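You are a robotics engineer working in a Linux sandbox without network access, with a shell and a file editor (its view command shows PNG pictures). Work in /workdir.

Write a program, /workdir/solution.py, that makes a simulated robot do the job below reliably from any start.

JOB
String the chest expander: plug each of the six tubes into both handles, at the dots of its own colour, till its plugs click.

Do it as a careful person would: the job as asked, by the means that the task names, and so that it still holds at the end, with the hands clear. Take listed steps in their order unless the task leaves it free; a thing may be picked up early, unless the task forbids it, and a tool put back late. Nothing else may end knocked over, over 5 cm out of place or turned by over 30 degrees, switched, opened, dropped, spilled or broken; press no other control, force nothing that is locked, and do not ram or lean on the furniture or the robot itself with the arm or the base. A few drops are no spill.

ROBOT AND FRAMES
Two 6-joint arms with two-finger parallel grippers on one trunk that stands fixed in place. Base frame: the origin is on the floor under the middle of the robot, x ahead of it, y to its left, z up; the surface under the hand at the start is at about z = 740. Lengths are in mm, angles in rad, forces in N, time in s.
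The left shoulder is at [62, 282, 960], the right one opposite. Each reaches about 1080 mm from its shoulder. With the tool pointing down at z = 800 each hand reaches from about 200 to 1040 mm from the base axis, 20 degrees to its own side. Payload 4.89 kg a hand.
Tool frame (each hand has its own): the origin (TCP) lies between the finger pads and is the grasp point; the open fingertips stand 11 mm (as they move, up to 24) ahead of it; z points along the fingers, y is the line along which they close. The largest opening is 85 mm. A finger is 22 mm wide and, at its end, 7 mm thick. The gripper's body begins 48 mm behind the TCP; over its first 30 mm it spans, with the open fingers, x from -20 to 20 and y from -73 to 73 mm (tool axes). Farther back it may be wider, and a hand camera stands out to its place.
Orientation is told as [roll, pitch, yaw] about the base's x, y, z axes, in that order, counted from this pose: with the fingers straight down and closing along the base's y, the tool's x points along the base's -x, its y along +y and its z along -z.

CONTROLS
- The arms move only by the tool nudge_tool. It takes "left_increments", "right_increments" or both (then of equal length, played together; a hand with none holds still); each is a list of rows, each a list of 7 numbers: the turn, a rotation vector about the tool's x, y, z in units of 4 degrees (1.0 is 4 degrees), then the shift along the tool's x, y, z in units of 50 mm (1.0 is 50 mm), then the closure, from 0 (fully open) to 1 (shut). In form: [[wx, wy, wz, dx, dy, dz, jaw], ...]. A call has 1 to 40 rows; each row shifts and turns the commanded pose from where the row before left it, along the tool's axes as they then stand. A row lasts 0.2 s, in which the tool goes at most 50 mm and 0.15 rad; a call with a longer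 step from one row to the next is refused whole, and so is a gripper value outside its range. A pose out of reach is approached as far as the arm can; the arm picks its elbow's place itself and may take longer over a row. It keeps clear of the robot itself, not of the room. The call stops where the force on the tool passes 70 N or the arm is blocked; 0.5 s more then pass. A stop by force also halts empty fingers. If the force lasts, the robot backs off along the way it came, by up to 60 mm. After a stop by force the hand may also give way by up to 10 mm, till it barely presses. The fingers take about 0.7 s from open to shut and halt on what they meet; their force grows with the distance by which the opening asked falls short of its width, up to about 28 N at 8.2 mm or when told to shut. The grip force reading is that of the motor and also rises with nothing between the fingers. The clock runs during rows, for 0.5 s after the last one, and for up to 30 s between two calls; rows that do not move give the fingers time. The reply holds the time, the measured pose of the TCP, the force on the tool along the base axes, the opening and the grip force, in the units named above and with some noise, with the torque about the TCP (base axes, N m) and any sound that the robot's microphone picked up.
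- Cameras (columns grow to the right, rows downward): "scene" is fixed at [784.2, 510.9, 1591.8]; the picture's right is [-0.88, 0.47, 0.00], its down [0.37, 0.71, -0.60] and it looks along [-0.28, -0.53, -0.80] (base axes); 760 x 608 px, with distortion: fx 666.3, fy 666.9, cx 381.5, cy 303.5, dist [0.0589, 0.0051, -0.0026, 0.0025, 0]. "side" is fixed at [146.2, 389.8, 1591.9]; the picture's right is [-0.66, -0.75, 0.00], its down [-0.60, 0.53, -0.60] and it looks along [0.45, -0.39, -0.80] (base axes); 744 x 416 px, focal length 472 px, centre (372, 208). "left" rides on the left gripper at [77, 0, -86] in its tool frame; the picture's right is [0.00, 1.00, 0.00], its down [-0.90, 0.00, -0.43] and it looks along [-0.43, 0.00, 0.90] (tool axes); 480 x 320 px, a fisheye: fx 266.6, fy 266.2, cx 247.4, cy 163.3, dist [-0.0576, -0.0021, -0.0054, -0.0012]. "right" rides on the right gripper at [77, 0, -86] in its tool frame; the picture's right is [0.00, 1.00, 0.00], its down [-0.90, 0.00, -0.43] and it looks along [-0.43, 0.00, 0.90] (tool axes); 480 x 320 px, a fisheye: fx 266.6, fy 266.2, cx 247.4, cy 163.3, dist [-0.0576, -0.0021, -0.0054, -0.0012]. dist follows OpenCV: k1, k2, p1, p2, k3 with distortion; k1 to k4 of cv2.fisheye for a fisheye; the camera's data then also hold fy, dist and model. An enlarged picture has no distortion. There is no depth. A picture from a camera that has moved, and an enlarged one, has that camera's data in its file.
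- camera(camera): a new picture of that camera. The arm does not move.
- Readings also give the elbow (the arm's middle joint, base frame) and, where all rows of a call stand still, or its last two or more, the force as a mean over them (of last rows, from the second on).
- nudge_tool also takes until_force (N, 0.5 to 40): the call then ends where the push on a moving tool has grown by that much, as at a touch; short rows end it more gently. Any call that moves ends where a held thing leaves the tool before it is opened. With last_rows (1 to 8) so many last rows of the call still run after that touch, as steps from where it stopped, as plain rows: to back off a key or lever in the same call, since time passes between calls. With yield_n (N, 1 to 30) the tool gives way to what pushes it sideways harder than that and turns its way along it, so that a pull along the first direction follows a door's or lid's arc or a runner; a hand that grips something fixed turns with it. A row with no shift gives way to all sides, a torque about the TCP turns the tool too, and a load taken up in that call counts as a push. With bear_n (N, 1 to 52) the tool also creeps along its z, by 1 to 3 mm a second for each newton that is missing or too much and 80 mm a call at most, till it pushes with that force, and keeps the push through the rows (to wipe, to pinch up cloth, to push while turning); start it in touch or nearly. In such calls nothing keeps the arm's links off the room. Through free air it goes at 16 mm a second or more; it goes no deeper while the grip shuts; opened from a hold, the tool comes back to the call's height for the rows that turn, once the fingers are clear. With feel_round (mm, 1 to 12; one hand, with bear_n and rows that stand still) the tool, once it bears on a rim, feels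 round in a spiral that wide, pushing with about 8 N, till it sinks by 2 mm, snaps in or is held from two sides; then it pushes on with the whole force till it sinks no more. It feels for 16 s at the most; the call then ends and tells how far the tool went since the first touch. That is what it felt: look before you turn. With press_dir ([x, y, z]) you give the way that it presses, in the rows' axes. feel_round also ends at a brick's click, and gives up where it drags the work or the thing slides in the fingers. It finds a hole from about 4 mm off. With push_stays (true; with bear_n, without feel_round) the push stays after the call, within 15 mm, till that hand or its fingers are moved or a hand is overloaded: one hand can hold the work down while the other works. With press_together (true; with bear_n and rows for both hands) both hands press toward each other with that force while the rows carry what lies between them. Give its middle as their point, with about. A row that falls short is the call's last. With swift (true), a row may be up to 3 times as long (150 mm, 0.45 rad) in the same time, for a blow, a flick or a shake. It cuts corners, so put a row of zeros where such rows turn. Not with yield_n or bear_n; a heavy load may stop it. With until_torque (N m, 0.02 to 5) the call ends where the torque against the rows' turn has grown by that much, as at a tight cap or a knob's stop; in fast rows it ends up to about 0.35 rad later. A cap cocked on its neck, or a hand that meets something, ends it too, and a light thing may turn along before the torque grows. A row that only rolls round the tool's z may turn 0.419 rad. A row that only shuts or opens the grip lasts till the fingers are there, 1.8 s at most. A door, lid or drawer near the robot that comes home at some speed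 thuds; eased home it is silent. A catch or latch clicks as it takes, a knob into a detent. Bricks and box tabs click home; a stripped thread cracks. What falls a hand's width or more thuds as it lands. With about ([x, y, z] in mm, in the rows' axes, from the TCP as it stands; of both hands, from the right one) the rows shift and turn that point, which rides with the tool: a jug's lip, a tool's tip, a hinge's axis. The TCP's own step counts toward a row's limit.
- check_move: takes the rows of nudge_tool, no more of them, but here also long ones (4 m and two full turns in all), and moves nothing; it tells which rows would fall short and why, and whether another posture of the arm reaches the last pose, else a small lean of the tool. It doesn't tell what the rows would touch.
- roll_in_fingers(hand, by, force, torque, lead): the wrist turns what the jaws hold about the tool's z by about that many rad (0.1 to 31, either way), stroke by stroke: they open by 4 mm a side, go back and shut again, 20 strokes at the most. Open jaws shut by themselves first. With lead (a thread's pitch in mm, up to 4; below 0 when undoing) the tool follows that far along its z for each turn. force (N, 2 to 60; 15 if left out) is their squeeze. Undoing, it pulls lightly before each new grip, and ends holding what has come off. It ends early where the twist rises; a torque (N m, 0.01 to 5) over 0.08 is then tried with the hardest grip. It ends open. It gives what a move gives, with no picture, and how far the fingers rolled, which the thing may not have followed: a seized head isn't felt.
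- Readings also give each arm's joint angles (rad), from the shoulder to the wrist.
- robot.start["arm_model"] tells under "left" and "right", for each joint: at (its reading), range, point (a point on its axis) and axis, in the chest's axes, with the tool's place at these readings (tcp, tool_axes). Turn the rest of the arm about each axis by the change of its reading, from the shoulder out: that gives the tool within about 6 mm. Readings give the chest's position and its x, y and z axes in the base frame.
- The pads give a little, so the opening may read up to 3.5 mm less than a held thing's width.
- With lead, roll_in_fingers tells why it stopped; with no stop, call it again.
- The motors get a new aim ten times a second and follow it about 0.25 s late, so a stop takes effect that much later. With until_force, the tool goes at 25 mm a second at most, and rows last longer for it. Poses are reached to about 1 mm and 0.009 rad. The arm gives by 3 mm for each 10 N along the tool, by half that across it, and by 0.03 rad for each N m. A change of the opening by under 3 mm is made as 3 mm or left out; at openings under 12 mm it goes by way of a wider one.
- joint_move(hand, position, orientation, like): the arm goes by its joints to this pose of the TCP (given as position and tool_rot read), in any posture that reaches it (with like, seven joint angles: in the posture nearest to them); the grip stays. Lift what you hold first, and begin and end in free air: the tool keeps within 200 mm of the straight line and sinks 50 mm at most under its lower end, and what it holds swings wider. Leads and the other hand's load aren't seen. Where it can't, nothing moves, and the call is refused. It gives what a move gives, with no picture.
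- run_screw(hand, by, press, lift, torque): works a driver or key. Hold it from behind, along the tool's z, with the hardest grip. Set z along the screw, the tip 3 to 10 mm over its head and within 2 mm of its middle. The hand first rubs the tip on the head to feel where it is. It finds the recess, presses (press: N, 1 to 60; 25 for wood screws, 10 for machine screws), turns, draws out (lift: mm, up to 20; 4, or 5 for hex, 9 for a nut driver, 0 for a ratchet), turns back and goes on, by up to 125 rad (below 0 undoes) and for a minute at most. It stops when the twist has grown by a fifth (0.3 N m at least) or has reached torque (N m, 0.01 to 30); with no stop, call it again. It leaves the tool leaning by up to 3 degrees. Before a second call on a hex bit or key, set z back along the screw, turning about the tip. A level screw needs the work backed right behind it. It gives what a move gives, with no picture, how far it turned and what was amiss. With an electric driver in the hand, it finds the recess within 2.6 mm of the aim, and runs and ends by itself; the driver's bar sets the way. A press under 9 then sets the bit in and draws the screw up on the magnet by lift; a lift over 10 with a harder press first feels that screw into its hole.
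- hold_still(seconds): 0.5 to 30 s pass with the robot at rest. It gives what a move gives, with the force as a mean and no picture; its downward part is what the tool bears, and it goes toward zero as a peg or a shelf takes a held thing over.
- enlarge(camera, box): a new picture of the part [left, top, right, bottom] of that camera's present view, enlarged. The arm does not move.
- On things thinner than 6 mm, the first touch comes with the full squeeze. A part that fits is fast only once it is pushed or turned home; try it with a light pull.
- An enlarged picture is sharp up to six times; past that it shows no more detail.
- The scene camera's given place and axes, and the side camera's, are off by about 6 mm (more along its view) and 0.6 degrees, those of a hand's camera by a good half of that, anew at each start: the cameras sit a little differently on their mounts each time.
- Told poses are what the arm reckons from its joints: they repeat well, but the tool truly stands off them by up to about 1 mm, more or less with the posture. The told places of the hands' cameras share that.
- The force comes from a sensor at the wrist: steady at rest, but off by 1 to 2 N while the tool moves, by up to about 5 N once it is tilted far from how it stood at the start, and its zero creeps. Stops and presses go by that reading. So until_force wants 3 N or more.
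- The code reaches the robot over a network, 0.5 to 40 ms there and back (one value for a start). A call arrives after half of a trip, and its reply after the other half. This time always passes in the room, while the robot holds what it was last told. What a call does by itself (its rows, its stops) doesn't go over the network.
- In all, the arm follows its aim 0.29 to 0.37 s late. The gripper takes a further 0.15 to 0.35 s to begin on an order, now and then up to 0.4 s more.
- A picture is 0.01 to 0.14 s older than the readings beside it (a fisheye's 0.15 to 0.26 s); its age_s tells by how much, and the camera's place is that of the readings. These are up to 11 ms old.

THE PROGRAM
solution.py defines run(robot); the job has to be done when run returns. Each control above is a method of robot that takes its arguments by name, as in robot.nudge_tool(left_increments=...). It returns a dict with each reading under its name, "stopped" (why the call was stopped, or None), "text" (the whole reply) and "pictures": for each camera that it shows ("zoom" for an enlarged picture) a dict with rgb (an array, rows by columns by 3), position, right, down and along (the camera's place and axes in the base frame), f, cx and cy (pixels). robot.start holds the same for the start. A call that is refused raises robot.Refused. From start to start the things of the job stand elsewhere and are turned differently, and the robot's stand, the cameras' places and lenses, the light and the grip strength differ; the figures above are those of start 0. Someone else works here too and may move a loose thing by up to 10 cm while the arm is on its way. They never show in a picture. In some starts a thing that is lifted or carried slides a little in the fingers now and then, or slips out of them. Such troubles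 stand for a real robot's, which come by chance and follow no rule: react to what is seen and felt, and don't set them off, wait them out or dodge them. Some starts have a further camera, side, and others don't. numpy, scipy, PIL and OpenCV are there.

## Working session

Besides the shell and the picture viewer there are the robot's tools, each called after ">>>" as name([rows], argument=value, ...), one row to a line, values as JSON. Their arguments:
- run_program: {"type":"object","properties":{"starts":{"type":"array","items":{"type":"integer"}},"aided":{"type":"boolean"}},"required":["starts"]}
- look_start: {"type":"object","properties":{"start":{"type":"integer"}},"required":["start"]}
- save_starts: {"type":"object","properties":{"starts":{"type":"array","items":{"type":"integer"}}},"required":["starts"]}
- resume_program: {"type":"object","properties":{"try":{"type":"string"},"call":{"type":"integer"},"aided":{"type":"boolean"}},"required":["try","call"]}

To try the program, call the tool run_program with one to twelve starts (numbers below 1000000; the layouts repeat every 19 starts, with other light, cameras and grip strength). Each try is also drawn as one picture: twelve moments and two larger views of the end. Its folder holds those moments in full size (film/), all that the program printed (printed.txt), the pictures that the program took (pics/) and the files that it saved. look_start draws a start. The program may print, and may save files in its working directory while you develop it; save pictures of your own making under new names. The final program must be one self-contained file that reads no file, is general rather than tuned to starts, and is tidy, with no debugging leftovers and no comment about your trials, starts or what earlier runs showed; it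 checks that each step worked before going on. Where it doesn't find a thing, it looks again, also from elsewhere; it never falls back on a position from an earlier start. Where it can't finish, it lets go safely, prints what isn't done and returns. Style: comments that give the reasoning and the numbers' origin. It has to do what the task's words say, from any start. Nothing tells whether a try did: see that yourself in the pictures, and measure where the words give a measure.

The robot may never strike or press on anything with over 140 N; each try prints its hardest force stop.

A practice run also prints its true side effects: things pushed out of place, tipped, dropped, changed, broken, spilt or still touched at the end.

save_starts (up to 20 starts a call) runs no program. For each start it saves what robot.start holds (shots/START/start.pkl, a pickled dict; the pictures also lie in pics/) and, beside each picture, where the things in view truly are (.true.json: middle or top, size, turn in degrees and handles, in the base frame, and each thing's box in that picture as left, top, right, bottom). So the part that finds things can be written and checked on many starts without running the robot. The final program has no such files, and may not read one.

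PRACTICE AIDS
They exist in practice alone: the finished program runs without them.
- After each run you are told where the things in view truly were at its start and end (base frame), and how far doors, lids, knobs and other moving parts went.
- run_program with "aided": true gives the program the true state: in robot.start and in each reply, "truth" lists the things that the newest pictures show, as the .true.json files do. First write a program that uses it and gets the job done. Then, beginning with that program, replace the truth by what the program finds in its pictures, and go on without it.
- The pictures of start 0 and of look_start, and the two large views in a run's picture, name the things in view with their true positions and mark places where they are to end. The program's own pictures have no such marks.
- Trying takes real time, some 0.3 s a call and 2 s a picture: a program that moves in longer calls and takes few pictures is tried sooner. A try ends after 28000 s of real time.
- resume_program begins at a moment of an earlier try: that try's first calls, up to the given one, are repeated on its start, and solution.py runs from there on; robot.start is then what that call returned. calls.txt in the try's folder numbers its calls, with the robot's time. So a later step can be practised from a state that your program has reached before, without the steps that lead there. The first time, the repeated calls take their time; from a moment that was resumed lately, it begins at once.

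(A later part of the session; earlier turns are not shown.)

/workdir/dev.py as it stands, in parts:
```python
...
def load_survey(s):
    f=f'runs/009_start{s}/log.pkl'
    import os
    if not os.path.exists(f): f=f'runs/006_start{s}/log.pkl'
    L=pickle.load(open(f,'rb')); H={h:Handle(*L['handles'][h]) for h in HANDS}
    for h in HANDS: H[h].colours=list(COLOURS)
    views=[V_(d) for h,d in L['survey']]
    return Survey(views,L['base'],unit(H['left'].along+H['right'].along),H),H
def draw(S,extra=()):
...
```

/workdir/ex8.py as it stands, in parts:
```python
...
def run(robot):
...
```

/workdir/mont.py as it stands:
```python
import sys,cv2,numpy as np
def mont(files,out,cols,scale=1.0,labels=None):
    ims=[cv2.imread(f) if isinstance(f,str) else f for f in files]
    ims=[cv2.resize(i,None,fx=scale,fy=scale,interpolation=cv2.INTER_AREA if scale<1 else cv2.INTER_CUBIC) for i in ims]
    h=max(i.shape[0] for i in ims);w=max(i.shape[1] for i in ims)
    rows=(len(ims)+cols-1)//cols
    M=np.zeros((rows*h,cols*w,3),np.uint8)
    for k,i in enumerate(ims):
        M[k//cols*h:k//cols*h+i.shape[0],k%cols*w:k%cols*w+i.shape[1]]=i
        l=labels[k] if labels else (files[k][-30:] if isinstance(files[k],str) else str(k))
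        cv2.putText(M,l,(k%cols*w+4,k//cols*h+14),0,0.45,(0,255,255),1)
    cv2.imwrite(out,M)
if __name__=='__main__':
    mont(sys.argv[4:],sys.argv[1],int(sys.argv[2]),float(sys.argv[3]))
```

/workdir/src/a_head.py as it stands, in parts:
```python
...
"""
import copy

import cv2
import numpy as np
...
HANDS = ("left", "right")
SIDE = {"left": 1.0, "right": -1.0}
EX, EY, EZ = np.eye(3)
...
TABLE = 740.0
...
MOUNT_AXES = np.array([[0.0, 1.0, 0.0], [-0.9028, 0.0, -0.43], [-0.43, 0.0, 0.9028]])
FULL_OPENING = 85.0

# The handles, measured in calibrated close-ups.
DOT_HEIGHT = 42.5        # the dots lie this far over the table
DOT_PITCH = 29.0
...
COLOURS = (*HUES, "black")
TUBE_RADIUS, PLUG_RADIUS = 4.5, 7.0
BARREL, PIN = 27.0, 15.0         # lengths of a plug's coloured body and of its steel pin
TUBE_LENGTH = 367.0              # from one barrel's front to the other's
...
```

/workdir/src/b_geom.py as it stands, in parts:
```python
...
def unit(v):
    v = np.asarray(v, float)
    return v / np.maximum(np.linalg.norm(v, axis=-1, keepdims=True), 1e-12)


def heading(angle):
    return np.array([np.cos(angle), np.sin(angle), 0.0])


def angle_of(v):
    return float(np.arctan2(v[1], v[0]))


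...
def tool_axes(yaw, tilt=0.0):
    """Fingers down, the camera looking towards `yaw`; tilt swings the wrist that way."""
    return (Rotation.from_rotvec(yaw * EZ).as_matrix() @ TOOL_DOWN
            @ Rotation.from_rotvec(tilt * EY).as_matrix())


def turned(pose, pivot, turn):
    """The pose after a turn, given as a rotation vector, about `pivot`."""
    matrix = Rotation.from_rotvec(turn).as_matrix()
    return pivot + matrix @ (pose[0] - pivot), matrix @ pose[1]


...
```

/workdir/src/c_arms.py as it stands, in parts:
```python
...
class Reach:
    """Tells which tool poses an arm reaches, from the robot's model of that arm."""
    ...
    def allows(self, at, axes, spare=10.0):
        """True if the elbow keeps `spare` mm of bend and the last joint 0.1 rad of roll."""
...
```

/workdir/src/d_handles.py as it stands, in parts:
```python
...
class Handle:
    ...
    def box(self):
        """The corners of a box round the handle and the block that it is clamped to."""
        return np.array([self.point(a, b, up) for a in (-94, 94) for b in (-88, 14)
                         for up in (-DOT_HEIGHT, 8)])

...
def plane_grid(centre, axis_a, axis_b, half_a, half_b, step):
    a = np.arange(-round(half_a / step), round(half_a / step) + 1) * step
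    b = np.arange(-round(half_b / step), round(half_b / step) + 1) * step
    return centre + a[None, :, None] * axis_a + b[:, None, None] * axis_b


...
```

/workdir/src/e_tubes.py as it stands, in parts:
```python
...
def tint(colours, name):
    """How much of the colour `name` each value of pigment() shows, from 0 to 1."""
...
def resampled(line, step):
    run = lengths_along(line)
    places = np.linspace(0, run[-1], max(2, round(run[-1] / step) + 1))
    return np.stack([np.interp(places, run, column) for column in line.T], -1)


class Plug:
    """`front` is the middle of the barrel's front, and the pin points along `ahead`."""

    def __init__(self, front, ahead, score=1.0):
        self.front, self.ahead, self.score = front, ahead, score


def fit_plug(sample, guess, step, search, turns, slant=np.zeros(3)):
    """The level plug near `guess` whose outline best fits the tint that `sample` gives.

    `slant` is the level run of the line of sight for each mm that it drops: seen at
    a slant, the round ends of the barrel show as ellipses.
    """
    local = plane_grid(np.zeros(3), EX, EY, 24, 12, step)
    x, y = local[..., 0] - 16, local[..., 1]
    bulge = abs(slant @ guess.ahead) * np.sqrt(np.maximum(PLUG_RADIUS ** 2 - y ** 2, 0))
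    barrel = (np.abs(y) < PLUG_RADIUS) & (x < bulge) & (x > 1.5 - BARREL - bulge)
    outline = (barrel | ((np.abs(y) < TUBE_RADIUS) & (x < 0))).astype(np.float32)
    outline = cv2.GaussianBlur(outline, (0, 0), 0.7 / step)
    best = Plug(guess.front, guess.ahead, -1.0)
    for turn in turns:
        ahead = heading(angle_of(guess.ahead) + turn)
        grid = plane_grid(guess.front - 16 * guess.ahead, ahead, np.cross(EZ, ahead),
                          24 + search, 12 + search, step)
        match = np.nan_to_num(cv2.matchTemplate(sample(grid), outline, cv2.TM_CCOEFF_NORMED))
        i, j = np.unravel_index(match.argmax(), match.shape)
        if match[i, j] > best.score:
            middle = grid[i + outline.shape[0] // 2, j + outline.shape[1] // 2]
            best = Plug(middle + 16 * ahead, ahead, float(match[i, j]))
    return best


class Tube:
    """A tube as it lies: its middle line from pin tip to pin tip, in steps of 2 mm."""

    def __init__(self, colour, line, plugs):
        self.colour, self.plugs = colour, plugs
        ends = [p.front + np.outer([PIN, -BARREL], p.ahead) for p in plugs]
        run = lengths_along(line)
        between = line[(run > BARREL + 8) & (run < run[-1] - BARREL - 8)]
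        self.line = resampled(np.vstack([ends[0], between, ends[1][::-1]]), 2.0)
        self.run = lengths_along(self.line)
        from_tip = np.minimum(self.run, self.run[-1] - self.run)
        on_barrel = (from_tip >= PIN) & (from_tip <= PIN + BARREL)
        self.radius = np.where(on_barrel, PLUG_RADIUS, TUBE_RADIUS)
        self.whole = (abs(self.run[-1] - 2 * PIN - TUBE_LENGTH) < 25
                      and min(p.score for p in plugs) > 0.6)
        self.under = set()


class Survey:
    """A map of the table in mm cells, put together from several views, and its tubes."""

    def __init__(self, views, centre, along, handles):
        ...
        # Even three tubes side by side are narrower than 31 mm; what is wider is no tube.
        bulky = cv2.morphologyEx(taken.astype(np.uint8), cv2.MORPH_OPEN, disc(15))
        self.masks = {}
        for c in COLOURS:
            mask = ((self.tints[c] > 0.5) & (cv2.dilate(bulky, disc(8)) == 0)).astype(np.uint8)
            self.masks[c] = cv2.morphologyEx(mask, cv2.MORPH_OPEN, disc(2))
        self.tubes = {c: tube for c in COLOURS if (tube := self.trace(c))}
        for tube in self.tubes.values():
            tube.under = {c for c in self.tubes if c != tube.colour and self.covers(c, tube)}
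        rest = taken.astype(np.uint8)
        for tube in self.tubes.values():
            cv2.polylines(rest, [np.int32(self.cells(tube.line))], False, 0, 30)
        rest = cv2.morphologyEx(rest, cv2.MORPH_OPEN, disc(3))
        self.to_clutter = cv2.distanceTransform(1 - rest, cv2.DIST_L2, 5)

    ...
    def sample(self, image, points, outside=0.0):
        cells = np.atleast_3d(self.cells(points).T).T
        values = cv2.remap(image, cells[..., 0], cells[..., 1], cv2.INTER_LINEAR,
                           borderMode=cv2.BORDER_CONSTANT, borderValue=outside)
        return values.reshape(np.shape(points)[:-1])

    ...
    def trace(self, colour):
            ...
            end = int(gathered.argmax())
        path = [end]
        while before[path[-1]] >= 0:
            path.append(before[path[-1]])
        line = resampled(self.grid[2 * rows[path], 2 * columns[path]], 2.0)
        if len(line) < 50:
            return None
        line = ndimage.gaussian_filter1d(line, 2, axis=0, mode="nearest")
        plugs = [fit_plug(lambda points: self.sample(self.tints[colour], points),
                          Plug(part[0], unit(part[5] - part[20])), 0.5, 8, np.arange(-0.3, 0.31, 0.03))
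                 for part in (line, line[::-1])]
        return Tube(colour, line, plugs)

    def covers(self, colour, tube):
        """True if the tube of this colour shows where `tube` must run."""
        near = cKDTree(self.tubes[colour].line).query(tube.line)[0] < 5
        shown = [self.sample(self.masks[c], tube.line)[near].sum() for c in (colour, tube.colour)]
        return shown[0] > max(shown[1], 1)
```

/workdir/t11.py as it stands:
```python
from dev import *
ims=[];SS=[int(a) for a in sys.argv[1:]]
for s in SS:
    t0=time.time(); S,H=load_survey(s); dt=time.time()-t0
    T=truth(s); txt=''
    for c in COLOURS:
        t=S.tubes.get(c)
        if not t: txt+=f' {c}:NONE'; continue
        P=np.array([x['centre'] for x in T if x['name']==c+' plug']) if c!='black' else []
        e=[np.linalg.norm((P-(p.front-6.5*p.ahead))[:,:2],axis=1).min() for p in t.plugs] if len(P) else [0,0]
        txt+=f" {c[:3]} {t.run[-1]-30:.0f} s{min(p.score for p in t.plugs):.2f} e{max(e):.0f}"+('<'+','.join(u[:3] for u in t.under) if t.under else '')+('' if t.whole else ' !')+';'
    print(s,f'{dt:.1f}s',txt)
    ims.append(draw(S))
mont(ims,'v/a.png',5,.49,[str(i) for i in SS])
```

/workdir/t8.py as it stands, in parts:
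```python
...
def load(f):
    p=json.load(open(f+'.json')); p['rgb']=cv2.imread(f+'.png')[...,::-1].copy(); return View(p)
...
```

```bash
cd /workdir && python3 - <<'E'
p='src/e_tubes.py'; s=open(p).read()
a=s.index("    def covers(self, colour, tube):")
s=s[:a]+'''    def shows(self, tube, other):
        """The share of `tube` that is seen where it meets `other`; 1 if they don't meet."""
        near = other.distance(tube.line) < TUBE_RADIUS
        coloured = near & (tube.from_tip > PIN)
        if not coloured.any():
            # Only the pin meets it: that is on top if it hides the other noticeably.
            return 0.7 if near.any() else 1.0
        return float(self.sample(self.masks[tube.colour], tube.line[coloured]).mean())
'''
s=s.replace('''            tube.under = {c for c in self.tubes if c != tube.colour and self.covers(c, tube)}
''','''            tube.under = {c for c, other in self.tubes.items() if other is not tube
                          and self.shows(tube, other) < min(self.shows(other, tube), 0.85)}
''')
s=s.replace('''        from_tip = np.minimum(self.run, self.run[-1] - self.run)
        on_barrel = (from_tip >= PIN) & (from_tip <= PIN + BARREL)
''','''        self.from_tip = np.minimum(self.run, self.run[-1] - self.run)
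        on_barrel = (self.from_tip >= PIN) & (self.from_tip <= PIN + BARREL)
''')
s=s.replace('''        self.under = set()
''','''        self.under = set()

    def distance(self, points):
        return cKDTree(self.line[:, :2]).query(points[..., :2])[0]
''')
s=s.replace('''def fit_plug(sample, guess, step, search, turns, slant=np.zeros(3)):
    """The level plug near `guess` whose outline best fits the tint that `sample` gives.

    `slant` is the level run of the line of sight for each mm that it drops: seen at
    a slant, the round ends of the barrel show as ellipses.
    """
    local = plane_grid(np.zeros(3), EX, EY, 24, 12, step)
    x, y = local[..., 0] - 16, local[..., 1]
    bulge = abs(slant @ guess.ahead) * np.sqrt(np.maximum(PLUG_RADIUS ** 2 - y ** 2, 0))
    barrel = (np.abs(y) < PLUG_RADIUS) & (x < bulge) & (x > 1.5 - BARREL - bulge)
    outline = (barrel | ((np.abs(y) < TUBE_RADIUS) & (x < 0))).astype(np.float32)
    outline = cv2.GaussianBlur(outline, (0, 0), 0.7 / step)
    best = Plug(guess.front, guess.ahead, -1.0)
    for turn in turns:
        ahead = heading(angle_of(guess.ahead) + turn)
        grid = plane_grid(guess.front - 16 * guess.ahead, ahead, np.cross(EZ, ahead),
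                          24 + search, 12 + search, step)
        match = np.nan_to_num(cv2.matchTemplate(sample(grid), outline, cv2.TM_CCOEFF_NORMED))
        i, j = np.unravel_index(match.argmax(), match.shape)
        if match[i, j] > best.score:
            middle = grid[i + outline.shape[0] // 2, j + outline.shape[1] // 2]
            best = Plug(middle + 16 * ahead, ahead, float(match[i, j]))
    return best
''','''def fit_spot(sample, guess, slant=0.0):
    """The spot within 10 mm and 0.3 rad of `guess` whose outline best fits a tint.

    `sample` gives the tint at points of the table. `slant` is the run of the line of
    sight along the tube for each mm that it drops: it shows a barrel's ends as ellipses.
    """
    step, length, width, search = 0.5, 24 if guess.on_plug else 14, 12, 10
    x, y, _ = np.moveaxis(plane_grid(np.zeros(3), EX, EY, length, width, step), -1, 0)
    outline = np.abs(y) < TUBE_RADIUS
    if guess.on_plug:
        bulge = abs(slant) * np.sqrt(np.maximum(PLUG_RADIUS ** 2 - y ** 2, 0))
        barrel = (np.abs(y) < PLUG_RADIUS) & (x < GRIP + bulge) & (x > GRIP - BARREL + 1.5 - bulge)
        outline = barrel | (outline & (x < 0))
    outline = cv2.GaussianBlur(outline.astype(np.float32), (0, 0), 0.7 / step)
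    best = replace(guess, score=-1.0)
    for turn in np.arange(-0.3, 0.31, 0.025):
        ahead = heading(angle_of(guess.ahead) + turn)
        grid = plane_grid(guess.point, ahead, np.cross(EZ, ahead),
                          length + search * guess.on_plug, width + search, step)
        match = np.nan_to_num(cv2.matchTemplate(sample(grid), outline, cv2.TM_CCOEFF_NORMED))
        i, j = np.unravel_index(match.argmax(), match.shape)
        if match[i, j] > best.score:
            best = replace(guess, point=grid[i + outline.shape[0] // 2, j + outline.shape[1] // 2],
                           ahead=ahead, score=float(match[i, j]))
    return best
''')
s=s.replace('''class Plug:
    """`front` is the middle of the barrel's front, and the pin points along `ahead`."""

    def __init__(self, front, ahead, score=1.0):
        self.front, self.ahead, self.score = front, ahead, score
''','''@dataclass
class Spot:
    """A place to grip a tube. On a plug it is GRIP behind the barrel's front."""
    point: np.ndarray
    ahead: np.ndarray       # along the tube, towards the end that this hand is nearer to
    on_plug: bool
    score: float = 0.0      # how well the outline fitted, up to 1
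    station: float = 0.0    # how far along the tube it is, from the left pin's tip
    room: float = 0.0       # what the open fingers have to spare
    flipped: bool = False   # the camera is on the end's side, not on the tube's

    @property
    def thickness(self):
        return 2 * (PLUG_RADIUS if self.on_plug else TUBE_RADIUS)

    def pose(self, height=0.0):
        """The tool's pose with the fingertips this far over the table."""
        return (np.r_[self.point[:2], TABLE + TIPS + height],
                tool_axes(angle_of(self.ahead) + np.pi * self.flipped))
''')
s=s.replace('''        self.colour, self.plugs = colour, plugs
        ends = [p.front + np.outer([PIN, -BARREL], p.ahead) for p in plugs]
''','''        if line[0, 1] < line[-1, 1]:
            line, plugs = line[::-1], plugs[::-1]
        self.colour, self.plugs = colour, plugs
        ends = [p.point + np.outer([GRIP + PIN, GRIP - BARREL], p.ahead) for p in plugs]
''')
s=s.replace('''"""A tube as it lies: its middle line from pin tip to pin tip, in steps of 2 mm."""''','''"""A tube as it lies: its middle line from the left pin's tip to the right one's."""''')
s=s.replace('''        plugs = [fit_plug(lambda points: self.sample(self.tints[colour], points),
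                          Plug(part[0], unit(part[5] - part[20])), 0.5, 8, np.arange(-0.3, 0.31, 0.03))
                 for part in (line, line[::-1])]
''','''        plugs = [fit_spot(lambda points: self.sample(self.tints[colour], points),
                          Spot(part[8], unit(part[5] - part[20]), True))
                 for part in (line, line[::-1])]
''')
open(p,'w').write(s)
p='src/a_head.py'; s=open(p).read()
s=s.replace("import copy\n","import copy\nfrom dataclasses import dataclass, replace\n")
s=s.replace('''FULL_OPENING = 85.0
''','''FULL_OPENING = 85.0
TIPS = 24.5              # nearly shut, the fingertips stand this far ahead of the TCP
PAD = 11.0               # half a finger's width
''')
s+='''GRIP = 16.5                      # a barrel is held this far behind its front: the fingers
                                 # then stay 5 mm off the handle when the plug is home
HOVER = 60.0                     # fingertips over the table, for a close look
CARRY = 105.0                    # and for carrying: the handles are 50 high, a tube sags
'''
open(p,'w').write(s)
p='dev.py'; s=open(p).read()
s=s.replace("p.front","p.point")
open(p,'w').write(s)
p='t11.py'; s=open(p).read()
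s=s.replace("p.front-6.5*p.ahead","p.point+10*p.ahead")
open(p,'w').write(s)
E
cat > src/f_plan.py <<'E'


# ---------------------------------------------------------------- planning

@dataclass
class Step:
    """What to do next with a tube: where each hand grips it, and where those spots go.

    Without `places` the tube is strung.
    """
    colour: str
    spots: dict
    places: dict = None


class Planner:
    """Finds room for the fingers, and decides which tube is next and what it needs."""

    def __init__(self, survey, handles, reach, strung):
        self.survey, self.handles, self.reach, self.strung = survey, handles, reach, strung
        self.loose = {c: tube for c, tube in survey.tubes.items() if c not in strung}
        self.lanes = {c: resampled(np.array([handles[h].socket(c) for h in HANDS]), 4.0)
                      for c in COLOURS}
        self.rims = np.vstack([resampled(h.box()[[0, 2, 6, 4, 0]], 4.0) for h in handles.values()])

    def obstacles(self, tube):
        """Rows of x, y, radius and how far a finger sticks out at that thing's height.

        From its pad outwards a finger is 7 mm thick at the tip, 11.5 from 6 mm up,
        13.3 from 11 mm up and 31 at the knuckle, 45 mm up.
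        """
        def rows(points, radius, finger):
            return np.c_[points[:, :2], np.ones((len(points), 2)) * np.c_[radius, finger]]

        return np.vstack([rows(self.rims, 6, 26)]
                         + [rows(self.lanes[c], PLUG_RADIUS, 22) for c in self.strung]
                         + [rows(t.line, t.radius, np.where(t.radius > TUBE_RADIUS, 12.0, 9.5))
                            for t in self.loose.values() if t is not tube])

    def spots(self, tube):
        """The plugs, and spots 8 mm apart between them, from left to right."""
        spots = [Spot(tube.line[k], unit(tube.line[k - 5] - tube.line[k + 5]), False,
                      station=tube.run[k])
                 for k in np.nonzero(tube.from_tip > PIN + BARREL + PAD + 4)[0][::4]]
        left, right = tube.plugs
        if left.score > 0.6:
            spots.insert(0, replace(left, station=PIN + GRIP))
        if right.score > 0.6:
            spots.append(replace(right, ahead=-right.ahead, station=tube.run[-1] - PIN - GRIP))
        things = self.obstacles(tube)
        for spot in spots:
            offset = things[:, :2] - spot.point[:2]
            along = np.abs(offset @ spot.ahead[:2]) - PAD
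            across = (np.abs(offset @ np.cross(EZ, spot.ahead)[:2])
                      - (spot.thickness / 2 + 3 + things[:, 3]))
            gap = (np.hypot(np.maximum(along, 0), np.maximum(across, 0))
                   + np.minimum(np.maximum(along, across), 0) - things[:, 2])
            spot.room = float(gap.min())
        return spots

    def usable(self, hand, spot):
        """True if the hand gets there, and its body and camera keep off the clutter.

        The bench's walls are 230 mm behind the handles' middle and 520 to its right.
        The gripper sticks out by up to 92 mm, the wrist by 190 towards its own side.
        """
        at, axes = spot.pose()
        body = at + np.array([[0, 45, 0], [0, -45, 0], [70, 0, 0], [-35, 0, 0]]) @ axes.T
        behind, left = self.survey.axes @ (at - sum(h.centre for h in self.handles.values()) / 2)
        return (behind < 125 and left > -300
                and self.survey.sample(self.survey.to_clutter, body, 99.0).min() > 25
                and all(self.reach[hand].allows(*spot.pose(up)) for up in (0, CARRY)))

    def lean(self, colour):
        return max(abs(socket_poses(self.handles[h], self.reach[h], colour)[2]) for h in HANDS)

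    def lane_ready(self, colour):
        """True if stringing this colour now shuts no loose tube in.

        A hand that has to lean for a far socket needs the next nearer one empty.
        """
        farther = self.handles["left"].colours[self.handles["left"].colours.index(colour) + 1:][:1]
        return (all(t.distance(self.lanes[colour]).min() > 40
                    for c, t in self.loose.items() if c != colour)
                and all(c not in self.loose or self.lean(c) < 0.12 for c in farther))

    def string(self, tube):
        """The step that strings the tube as it lies, if both plugs lie flat and free."""
        if not tube.whole:
            return None
        spots = self.spots(tube)
        spots = {"left": spots[0], "right": replace(spots[-1], ahead=-spots[-1].ahead)}
        # A tube that crosses another is back on the table within 45 mm.
        ends = tube.line[tube.from_tip < PIN + BARREL + 45]
        flat = all(t.distance(ends).min() > 6 for t in self.loose.values() if t is not tube)
        if flat and all(s.room > 0 and self.usable(h, s) for h, s in spots.items()):
            return Step(tube.colour, spots)
        return None

    def clearance(self, tube, points):
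        """How far these points are from all that a parked tube has to keep away from."""
        others = [t.line for t in self.loose.values() if t is not tube]
        fixed = cKDTree(np.vstack([self.rims, *self.lanes.values()])[:, :2])
        gaps = [fixed.query(points[..., :2])[0] - 15,
                self.survey.sample(self.survey.to_clutter, points) - 15]
        if others:
            gaps.append(cKDTree(np.vstack(others)[:, :2]).query(points[..., :2])[0])
        return np.min(gaps, 0)

    def strips(self, tube):
        """Middles and directions of free strips for a tube, the best first."""
        # Within 300 mm of the trunk the arms are cramped.
        middles = self.survey.grid[245:506:20, 30:-30:10].reshape(-1, 3)
        found = []
        for turn in (0, 0.15, -0.15, 0.3, -0.3):
            left = heading(angle_of(self.survey.axes[1]) + turn)
            points = middles[:, None] + np.linspace(-1, 1, 21)[:, None] * (TUBE_LENGTH / 2 + PIN) * left
            gap = self.clearance(tube, points).min(1)
            worth = (np.minimum(gap, 50) - 15 * abs(turn)
                     - 0.02 * np.linalg.norm(middles - self.survey.grid[370, 370], axis=1))
            found += [(worth[k], middles[k], left)
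                      for k in np.nonzero((gap > 20) & (points[..., 0].min(1) > 300))[0]]
        return [strip[1:] for strip in sorted(found, key=lambda strip: -strip[0])]

    def places(self, tube, spots):
        """Where these two spots go for the tube to lie straight on the best free strip."""
        # 2 % of slack, so that the hands never pull against each other.
        for middle, left in self.strips(tube)[:150]:
            places = {h: replace(s, ahead=SIDE[h] * left,
                                 point=middle + 0.98 * (tube.run[-1] / 2 - s.station) * left)
                      for h, s in spots.items()}
            if all(self.usable(h, p) for h, p in places.items()):
                return places
        return None

    def park(self, tube, least_room):
        """The step that lays the tube on a free strip, with the hands as far apart as may be."""
        free = [s for s in self.spots(tube) if s.room > least_room]
        ways = {h: [way for s in free for flipped in (False, True)
                    if self.usable(h, way := replace(s, ahead=SIDE[h] * s.ahead, flipped=flipped))
                    and not (s.on_plug and SIDE[h] * (s.station - tube.run[-1] / 2) > 0)]
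                for h in HANDS}
        best, best_worth = None, -np.inf
        for left in ways["left"]:
            for right in ways["right"]:
                # A camera sticks out 92 mm, the gripper's other side 54.
                needed = 215 - 38 * (left.flipped + right.flipped)
                if right.station < left.station or np.linalg.norm(left.point - right.point) < needed:
                    continue
                overhang = max(left.station, tube.run[-1] - right.station)
                worth = (right.station - left.station - overhang
                         + sum(8 * min(s.room, 6) - 40 * s.flipped for s in (left, right)))
                if worth > best_worth:
                    best, best_worth = {"left": left, "right": right}, worth
        places = best and self.places(tube, best)
        return places and Step(tube.colour, best, places)


def socket_poses(handle, reach, colour, depth=TIPS + 1 - PLUG_RADIUS):
    """The tool's pose with the plug home, the pose to come down from, and the lean.

    Far sockets are out of reach for an upright hand. The plug is round, so the hand
    may lean about it. `depth` is how far ahead of the TCP the plug's axis lies.
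    """
    socket = handle.socket(colour)
    home = (socket + GRIP * handle.inward + depth * EZ, tool_axes(angle_of(-handle.inward)))
    above = (home[0] + (PIN + 5) * handle.inward + (CARRY - 23) * EZ, home[1])
    lean = max((reach.lean(*pose, socket, handle.inward) or 0.0 for pose in (home, above)), key=abs)
    return *(turned(pose, socket, lean * handle.inward) for pose in (home, above)), lean
E
cat > t13.py <<'E'
from dev import *
st=pickle.load(open('shots/0/start.pkl','rb'))
reach={h:Reach(st['arm_model'][h],st['chest position']) for h in HANDS}
N=dict(yellow='y',red='r',green='g',blue='b',purple='p',black='k')
for s in [int(a) for a in sys.argv[1:]]:
    S,H=load_survey(s); strung=set(); txt=''; t0=time.time()
    P=Planner(S,H,reach,strung); txt+='lean '+' '.join(f'{P.lean(c):.2f}' for c in COLOURS[3:])+' | '+' '.join(N[c]+'<'+''.join(N[u] for u in t.under) for c,t in S.tubes.items() if t.under)+' | '
    for it in range(20):
        P=Planner(S,H,reach,strung)
        if not P.loose: break
        top=[t for t in P.loose.values() if not (t.under&set(P.loose))]
        step=next((st_ for t in top[::-1] if P.lane_ready(t.colour) and (st_:=P.string(t))),None)
        if step: strung.add(step.colour); txt+=N[step.colour].upper()+' '; continue
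        cand=[t for t in top[::-1] if not getattr(t,'parked',0)]
        step=next((st_ for t in cand if (st_:=P.park(t,0))),None)
        if not step: txt+='STUCK'; break
        c=step.colour; L,R=step.places['left'],step.places['right']; t=S.tubes[c]
        mid=L.point-0.98*(t.run[-1]/2-L.station)*L.ahead
        nt=Tube(c,resampled(np.array([mid+183*L.ahead,mid-183*L.ahead]),2),[Spot(mid+167*L.ahead,L.ahead,True,1),Spot(mid-167*L.ahead,-L.ahead,True,1)]); nt.parked=1
        S.tubes[c]=nt
        for o in S.tubes.values(): o.under.discard(c)
        txt+=f"{N[c]}({L.station:.0f}{'f'*L.flipped},{R.station:.0f}{'f'*R.flipped} r{min(L.room,R.room):.0f} x{mid[0]:.0f}) "
    print(s,f'{time.time()-t0:.1f}s',txt)
E
python3 t13.py $(seq 0 18)
```

```text
0 0.3s lean 0.00 0.00 0.00 | y<k g<k p<g | B k(138,366 r5 x562) K g(66,367 r8 x562) P G R Y 
1 0.2s lean 0.10 0.18 0.29 | r<y b<yr | K P g(106,365 r9 x722) G STUCK
2 0.3s lean 0.00 0.04 0.12 | y<p g<p | K B p(122,364 r6 x662) P g(162,365f r1 x662) Y G R 
3 0.1s lean 0.00 0.04 0.12 | y<g r<k b<p p<k | K P B g(74,365 r9 x632) G Y R 
4 0.1s lean 0.00 0.00 0.00 | y<pg b<r p<g | K r(32,367 r13 x522) B STUCK
5 0.1s lean 0.00 0.00 0.04 | g<p | K P B g(162,364f r8 x562) G R Y 
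6 0.3s lean 0.00 0.04 0.12 | k<pg | B p(32,234f r4 x512) g(90,363 r3 x462) K P G R Y 
7 0.7s lean 0.00 0.04 0.12 | y<g | k(58,365 r0 x482) p(32,366 r4 x673) b(32,366 r20 x433) g(178,366f r6 x383) r(32,367 r33 x623) y(32,259 r34 x573) K P B G R Y 
8 0.3s lean 0.00 0.00 0.04 | g<k b<k p<k | K P b(32,226f r1 x552) B g(90,366 r8 x552) G R Y 
9 0.2s lean 0.00 0.04 0.12 | g<p k<y | p(32,365 r12 x422) G R Y K P B 
10 0.3s lean 0.00 0.00 0.00 | y<b r<yb | K P b(186,368f r5 x642) B g(162,366f r8 x642) G Y R 
11 0.5s lean 0.00 0.04 0.12 | y<r g<r b<k p<y | K B r(138,366 r8 x603) g(32,331 r5 x553) y(32,368 r0 x652) G p(32,290 r11 x553) P R Y 
12 0.4s lean 0.02 0.10 0.18 | y<p g<p p<k | B R k(32,298 r6 x612) K p(170,367f r6 x642) P g(170,365f r1 x652) G Y 
13 0.4s lean 0.00 0.04 0.12 | y<p g<yp | K B p(209f,365f r0 x642) P r(32,366 r136 x642) y(32,368 r8 x592) G R Y 
14 0.5s lean 0.00 0.00 0.04 | y<kp p<g k<g | b(32,367 r5 x422) g(32,366 r15 x562) k(32,364 r29 x612) p(106,330 r9 x372) K P B G Y R 
15 0.3s lean 0.00 0.04 0.12 | b<r p<kg k<g | r(32,365 r37 x452) B y(32,365 r19 x622) STUCK
16 0.5s lean 0.00 0.00 0.00 | y<g b<p p<y | G k(58,368 r4 x373) K r(58,370 r6 x373) R y(122,370 r7 x373) Y p(32,368 r6 x573) P B 
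17 0.7s lean 0.00 0.04 0.12 |  | k(32,365 r28 x632) p(32,367 r1 x452) b(32,367 r13 x582) g(32,365 r7 x682) r(32,367 r24 x532) STUCK
18 0.3s lean 0.00 0.00 0.04 | r<y g<b b<k p<g | K b(74,365 r5 x592) G B p(32,290 r11 x622) P Y R 
```

```bash
cd /workdir && cat > t14.py <<'E'
from dev import *
st=pickle.load(open('shots/0/start.pkl','rb'))
reach={h:Reach(st['arm_model'][h],st['chest position']) for h in HANDS}
for s,c,done in ((1,'yellow','black purple green'),(4,'green','black blue'),(15,'green','blue'),(17,'yellow',''),(7,'yellow','green')):
    S,H=load_survey(s)
    for d in done.split(): S.tubes.pop(d)
    P=Planner(S,H,reach,set()); t=S.tubes[c]
    sp=P.spots(t)
    print(s,c,' '.join(f"{x.station:.0f}:{x.room:.0f}"+''.join((n if P.usable(h,replace(x,ahead=SIDE[h]*x.ahead,flipped=f)) else '') for h,f,n in (('left',0,'L'),('left',1,'l'),('right',0,'R'),('right',1,'r'))) for x in sp[::2]+sp[-1:] if x.room>-4), len(P.strips(t)), bool(P.park(t,0)))
E
python3 t14.py
```

```text
1 yellow 32:24Ll 66:14LlRr 82:11LlRr 98:11LlRr 114:10LlRr 130:4LlRr 146:0LlRr 162:-1LlRr 366:-2LlRr 1435 False
4 green 305:2LlRr 321:9LlRr 337:15Rr 364:22Rr 644 False
15 green 32:26LlRr 66:22LlRr 82:15LlRr 98:5LlRr 114:1LlRr 130:-1LlRr 146:-0LlRr 162:2LlRr 178:-1LlRr 1124 False
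17 yellow 32:5LlRr 66:-0LlRr 82:-4LlRr 210:-2LlRr 226:6Ll 242:16Ll 258:26Ll 274:34Ll 290:40 306:47 323:54 339:60 371:71 986 False
7 yellow 32:28LlRr 66:13LlRr 82:-3LlRr 130:-3LlRr 146:-2LlRr 162:-1LlRr 178:6LlRr 194:16LlRr 210:22lRr 227:30lRr 243:38lRr 259:45lRr 275:52l 291:57 307:61 323:66 339:70 369:76 1254 True
```

```bash
cd /workdir && python3 - <<'E'
p='src/f_plan.py'; s=open(p).read()
a=s.index("    def park(self, tube, least_room):"); b=s.index("def socket_poses(")
s=s[:a]+'''    def pair(self, tube):
        """The best two spots to carry the tube by, and what they are worth."""
        free = [s for s in self.spots(tube) if s.room > 0]
        ways = {h: [way for s in free for flipped in (False, True)
                    if not (s.on_plug and SIDE[h] * (s.station - tube.run[-1] / 2) > 0)
                    and self.usable(h, way := replace(s, ahead=SIDE[h] * s.ahead, flipped=flipped))]
                for h in HANDS}
        best, best_worth = None, -np.inf
        for left in ways["left"]:
            for right in ways["right"]:
                # A camera sticks out 92 mm, the gripper's other side 54.
                needed = 215 - 38 * (left.flipped + right.flipped)
                if min(right.station - left.station, math.dist(left.point, right.point)) < needed:
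                    continue
                overhang = max(left.station, tube.run[-1] - right.station)
                worth = (right.station - left.station - overhang
                         + sum(8 * min(s.room, 10) - 40 * s.flipped for s in (left, right)))
                if worth > best_worth:
                    best, best_worth = {"left": left, "right": right}, worth
        return best, best_worth

    def park(self, tube):
        """The step that lays the tube on a free strip with both hands."""
        spots = self.pair(tube)[0]
        places = spots and self.places(tube, spots)
        return places and Step("park", tube.colour, spots, places)

    def tow_from(self, tube, hand, spot):
        """The best place to drag this spot to, and its worth.

        The tube is stiff enough to trail its end like a rod. The place is good if two
        hands can take the tube there, and if it is then out of the lanes.
        """
        lead = min(spot.station, tube.run[-1] - spot.station)
        start = tube.line[-1 if spot.station < tube.run[-1] / 2 else 0]
        leash, options = TUBE_LENGTH + 2 * PIN - lead, []
        for turn in np.arange(-1.75, 1.8, 0.25):
            tail = start
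            for count in range(1, 24):
                head = spot.point + 20 * count * heading(angle_of(spot.ahead) + turn)
                ahead = unit((head - tail) * [1, 1, 0])
                tail = head - leash * ahead
                place = replace(spot, point=head, ahead=ahead)
                if count % 3 == 2 and self.usable(hand, place):
                    laid = straight_tube(tube.colour, head + lead * ahead, tail)
                    fingers = self.clearance(tube, head[None])[0]
                    if fingers > 30 and laid.distance(self.rims).min() > 8:
                        in_lanes = sum(laid.distance(lane).min() < 40 for lane in self.lanes.values())
                        on_strung = any(laid.distance(self.lanes[c]).min() < 40 for c in self.strung)
                        options.append((-20 * in_lanes - 300 * on_strung - 4 * count - 40 * abs(turn)
                                        - 150 * abs(ahead @ self.survey.axes[0]), place, laid))
        options = sorted(options, key=lambda option: -option[0])[:15]
        rated = [(worth + max(self.pair(laid)[1], -200), place) for worth, place, laid in options]
        return max(rated, key=lambda option: option[0], default=(-np.inf, None))

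    def tow(self, tube):
        """The step that drags the tube by whichever end is free."""
        best, best_worth = None, -np.inf
        spots = self.spots(tube)
        for hand, half in (("left", spots[:len(spots) // 2]), ("right", spots[len(spots) // 2:][::-1])):
            # Little room is accepted only if no spot has more; a loose neighbour gives way.
            free = [replace(s, ahead=SIDE[hand] * s.ahead, flipped=flipped) for least in (2, -3)
                    for s in half if s.room > least for flipped in (False, True)]
            spot = next((s for s in free if self.usable(hand, s)), None)
            if spot:
                worth, place = self.tow_from(tube, hand, spot)
                worth += 30 * min(spot.room, 3) - min(spot.station, tube.run[-1] - spot.station)
                if worth > best_worth:
                    best, best_worth = Step("tow", tube.colour, {hand: spot}, {hand: place}), worth
        return best

    def urgency(self, tube, depth=0):
        """How much the tube is in the way: of lanes, or of tubes that it lies on."""
        lanes = sum(tube.distance(self.lanes[c]).min() <= 40 for c in self.loose if c != tube.colour)
        below = [t for t in self.loose.values() if tube.colour in t.under and depth < 4]
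        return lanes + sum(0.5 + self.urgency(t, depth + 1) for t in below)

    def steps(self):
        """Possible next steps, the best first; None where an idea doesn't work out."""
        tubes = [self.loose[c] for c in self.handles["left"].colours[::-1] if c in self.loose]
        top = [t for t in tubes if not t.under & set(self.loose)] or tubes
        yield from (self.string(t) for t in top if self.lane_ready(t.colour))
        rated = [(self.urgency(t) + 2 * self.lane_ready(t.colour), t) for t in top]
        top = [t for _, t in sorted(rated, key=lambda pair: -pair[0])]
        in_the_way = [t for t in top if self.urgency(t) or self.lane_ready(t.colour)]
        yield from map(self.park, in_the_way)
        yield from map(self.tow, in_the_way)
        yield from map(self.park, top)
        yield from map(self.tow, tubes)
        yield from map(self.string, tubes)


def straight_tube(colour, tip, other_tip):
    ahead = unit(tip - other_tip)
    return Tube(colour, resampled(np.array([tip - PIN * ahead, other_tip + PIN * ahead]), 2.0),
                [Spot(end - (PIN + GRIP) * way, way, True, 1.0)
                 for end, way in ((tip, ahead), (other_tip, -ahead))])


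'''+s[b:]
s=s.replace('''    """What to do next with a tube: where each hand grips it, and where those spots go.

    Without `places` the tube is strung.
    """
    colour: str
''','''    """String, park or tow a tube: where each hand grips it, and where those spots go."""
    kind: str
    colour: str
''').replace("return Step(tube.colour, spots)",'return Step("string", tube.colour, spots)')
open(p,'w').write(s)
p='src/a_head.py'; s=open(p).read()
s=s.replace("import copy\n","import copy\nimport math\nfrom collections import Counter\n")
open(p,'w').write(s)
E
cat > t13.py <<'E'
from dev import *
st=pickle.load(open('shots/0/start.pkl','rb'))
reach={h:Reach(st['arm_model'][h],st['chest position']) for h in HANDS}
N=dict(yellow='y',red='r',green='g',blue='b',purple='p',black='k'); ims=[]
for s in [int(a) for a in sys.argv[1:]]:
    S,H=load_survey(s); strung=set(); txt=''; t0=time.time()
    for it in range(20):
        P=Planner(S,H,reach,strung)
        if not P.loose: break
        step=next((x for x in P.steps() if x),None)
        if not step: txt+='STUCK'; break
        c=step.colour; t=S.tubes[c]
        if step.kind=='string': strung.add(c); txt+=N[c].upper()+' '; S.tubes.pop(c); continue
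        h,L=next(iter(step.places.items())); lead=L.station if h=='left' else t.run[-1]-L.station
        nt=straight_tube(c,L.point+lead*L.ahead,L.point-(397-lead)*L.ahead)
        if step.kind=='tow': ims.append(draw(S,[(nt.line,(255,255,0))]))
        S.tubes[c]=nt
        for o in S.tubes.values(): o.under.discard(c); o.under|={c} if o is not nt and nt.distance(o.line).min()<4 else set()
        txt+=f"{step.kind[0]}:{N[c]}("+','.join(f"{x.station:.0f}{'f'*x.flipped}/{x.room:.0f}" for x in step.spots.values())+f" x{nt.line[:,0].mean():.0f}) "
    print(s,f'{time.time()-t0:.1f}s',txt)
if ims: mont(ims,'v/a.png',4,.55)
E
python3 t13.py $(seq 0 18)
```

```text
0 0.3s B p:k(146/11,366/30 x562) K p:g(74/15,367/12 x562) P G R Y 
1 0.8s K P p:g(106/9,365/48 x722) G t:y(32/24 x513) R B Y 
2 0.2s K B p:p(130/11,364/21 x662) P p:g(162/1,365f/26 x662) Y G R 
3 0.1s K P B p:g(74/9,365/31 x632) G Y R 
4 0.5s K p:r(32/13,367/74 x522) B t:g(364/22 x525) P Y G R 
5 0.1s K P B p:g(162/8,364f/37 x562) G R Y 
6 0.3s B p:g(90/4,363/3 x512) G p:p(32/24,226f/9 x512) K P R Y 
7 0.4s p:g(186/12,366f/69 x482) p:y(32/28,259/45 x433) G R Y p:k(58/0,365/45 x553) K P B 
8 0.3s K P p:b(32/48,226f/1 x553) B p:g(98/15,366/22 x552) G R Y 
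9 0.2s p:p(32/37,365/12 x422) G R Y K P B 
10 0.3s K P p:g(162/8,366f/62 x642) G p:b(186/5,368f/18 x642) B Y R 
11 0.3s K B p:r(146/14,366/182 x603) p:y(32/0,368/22 x553) p:p(32/43,226f/4 x503) P G R Y 
12 0.4s B R p:k(32/48,290/10 x612) K p:p(178/9,367f/59 x642) P p:g(170/1,365f/19 x652) G Y 
13 0.2s K B p:p(209f/0,365f/43 x642) P p:y(32/40,368/8 x642) G R Y 
14 0.3s p:g(74/10,366/15 x422) p:p(106/48,330/9 x372) K P B G Y R 
15 0.6s p:r(32/57,365/37 x452) B t:g(32/26 x594) K R p:p(90/14,366/9 x592) P p:g(32/200,366/5 x592) G Y 
16 0.3s G p:y(122/13,370/7 x373) K Y p:p(32/6,368/59 x573) P B R 
17 0.7s p:g(32/7,365/35 x452) t:y(32/22 x527) K P B G R Y 
18 0.3s K p:b(82/8,365/22 x592) G B p:p(32/30,290/11 x622) P Y R 
```

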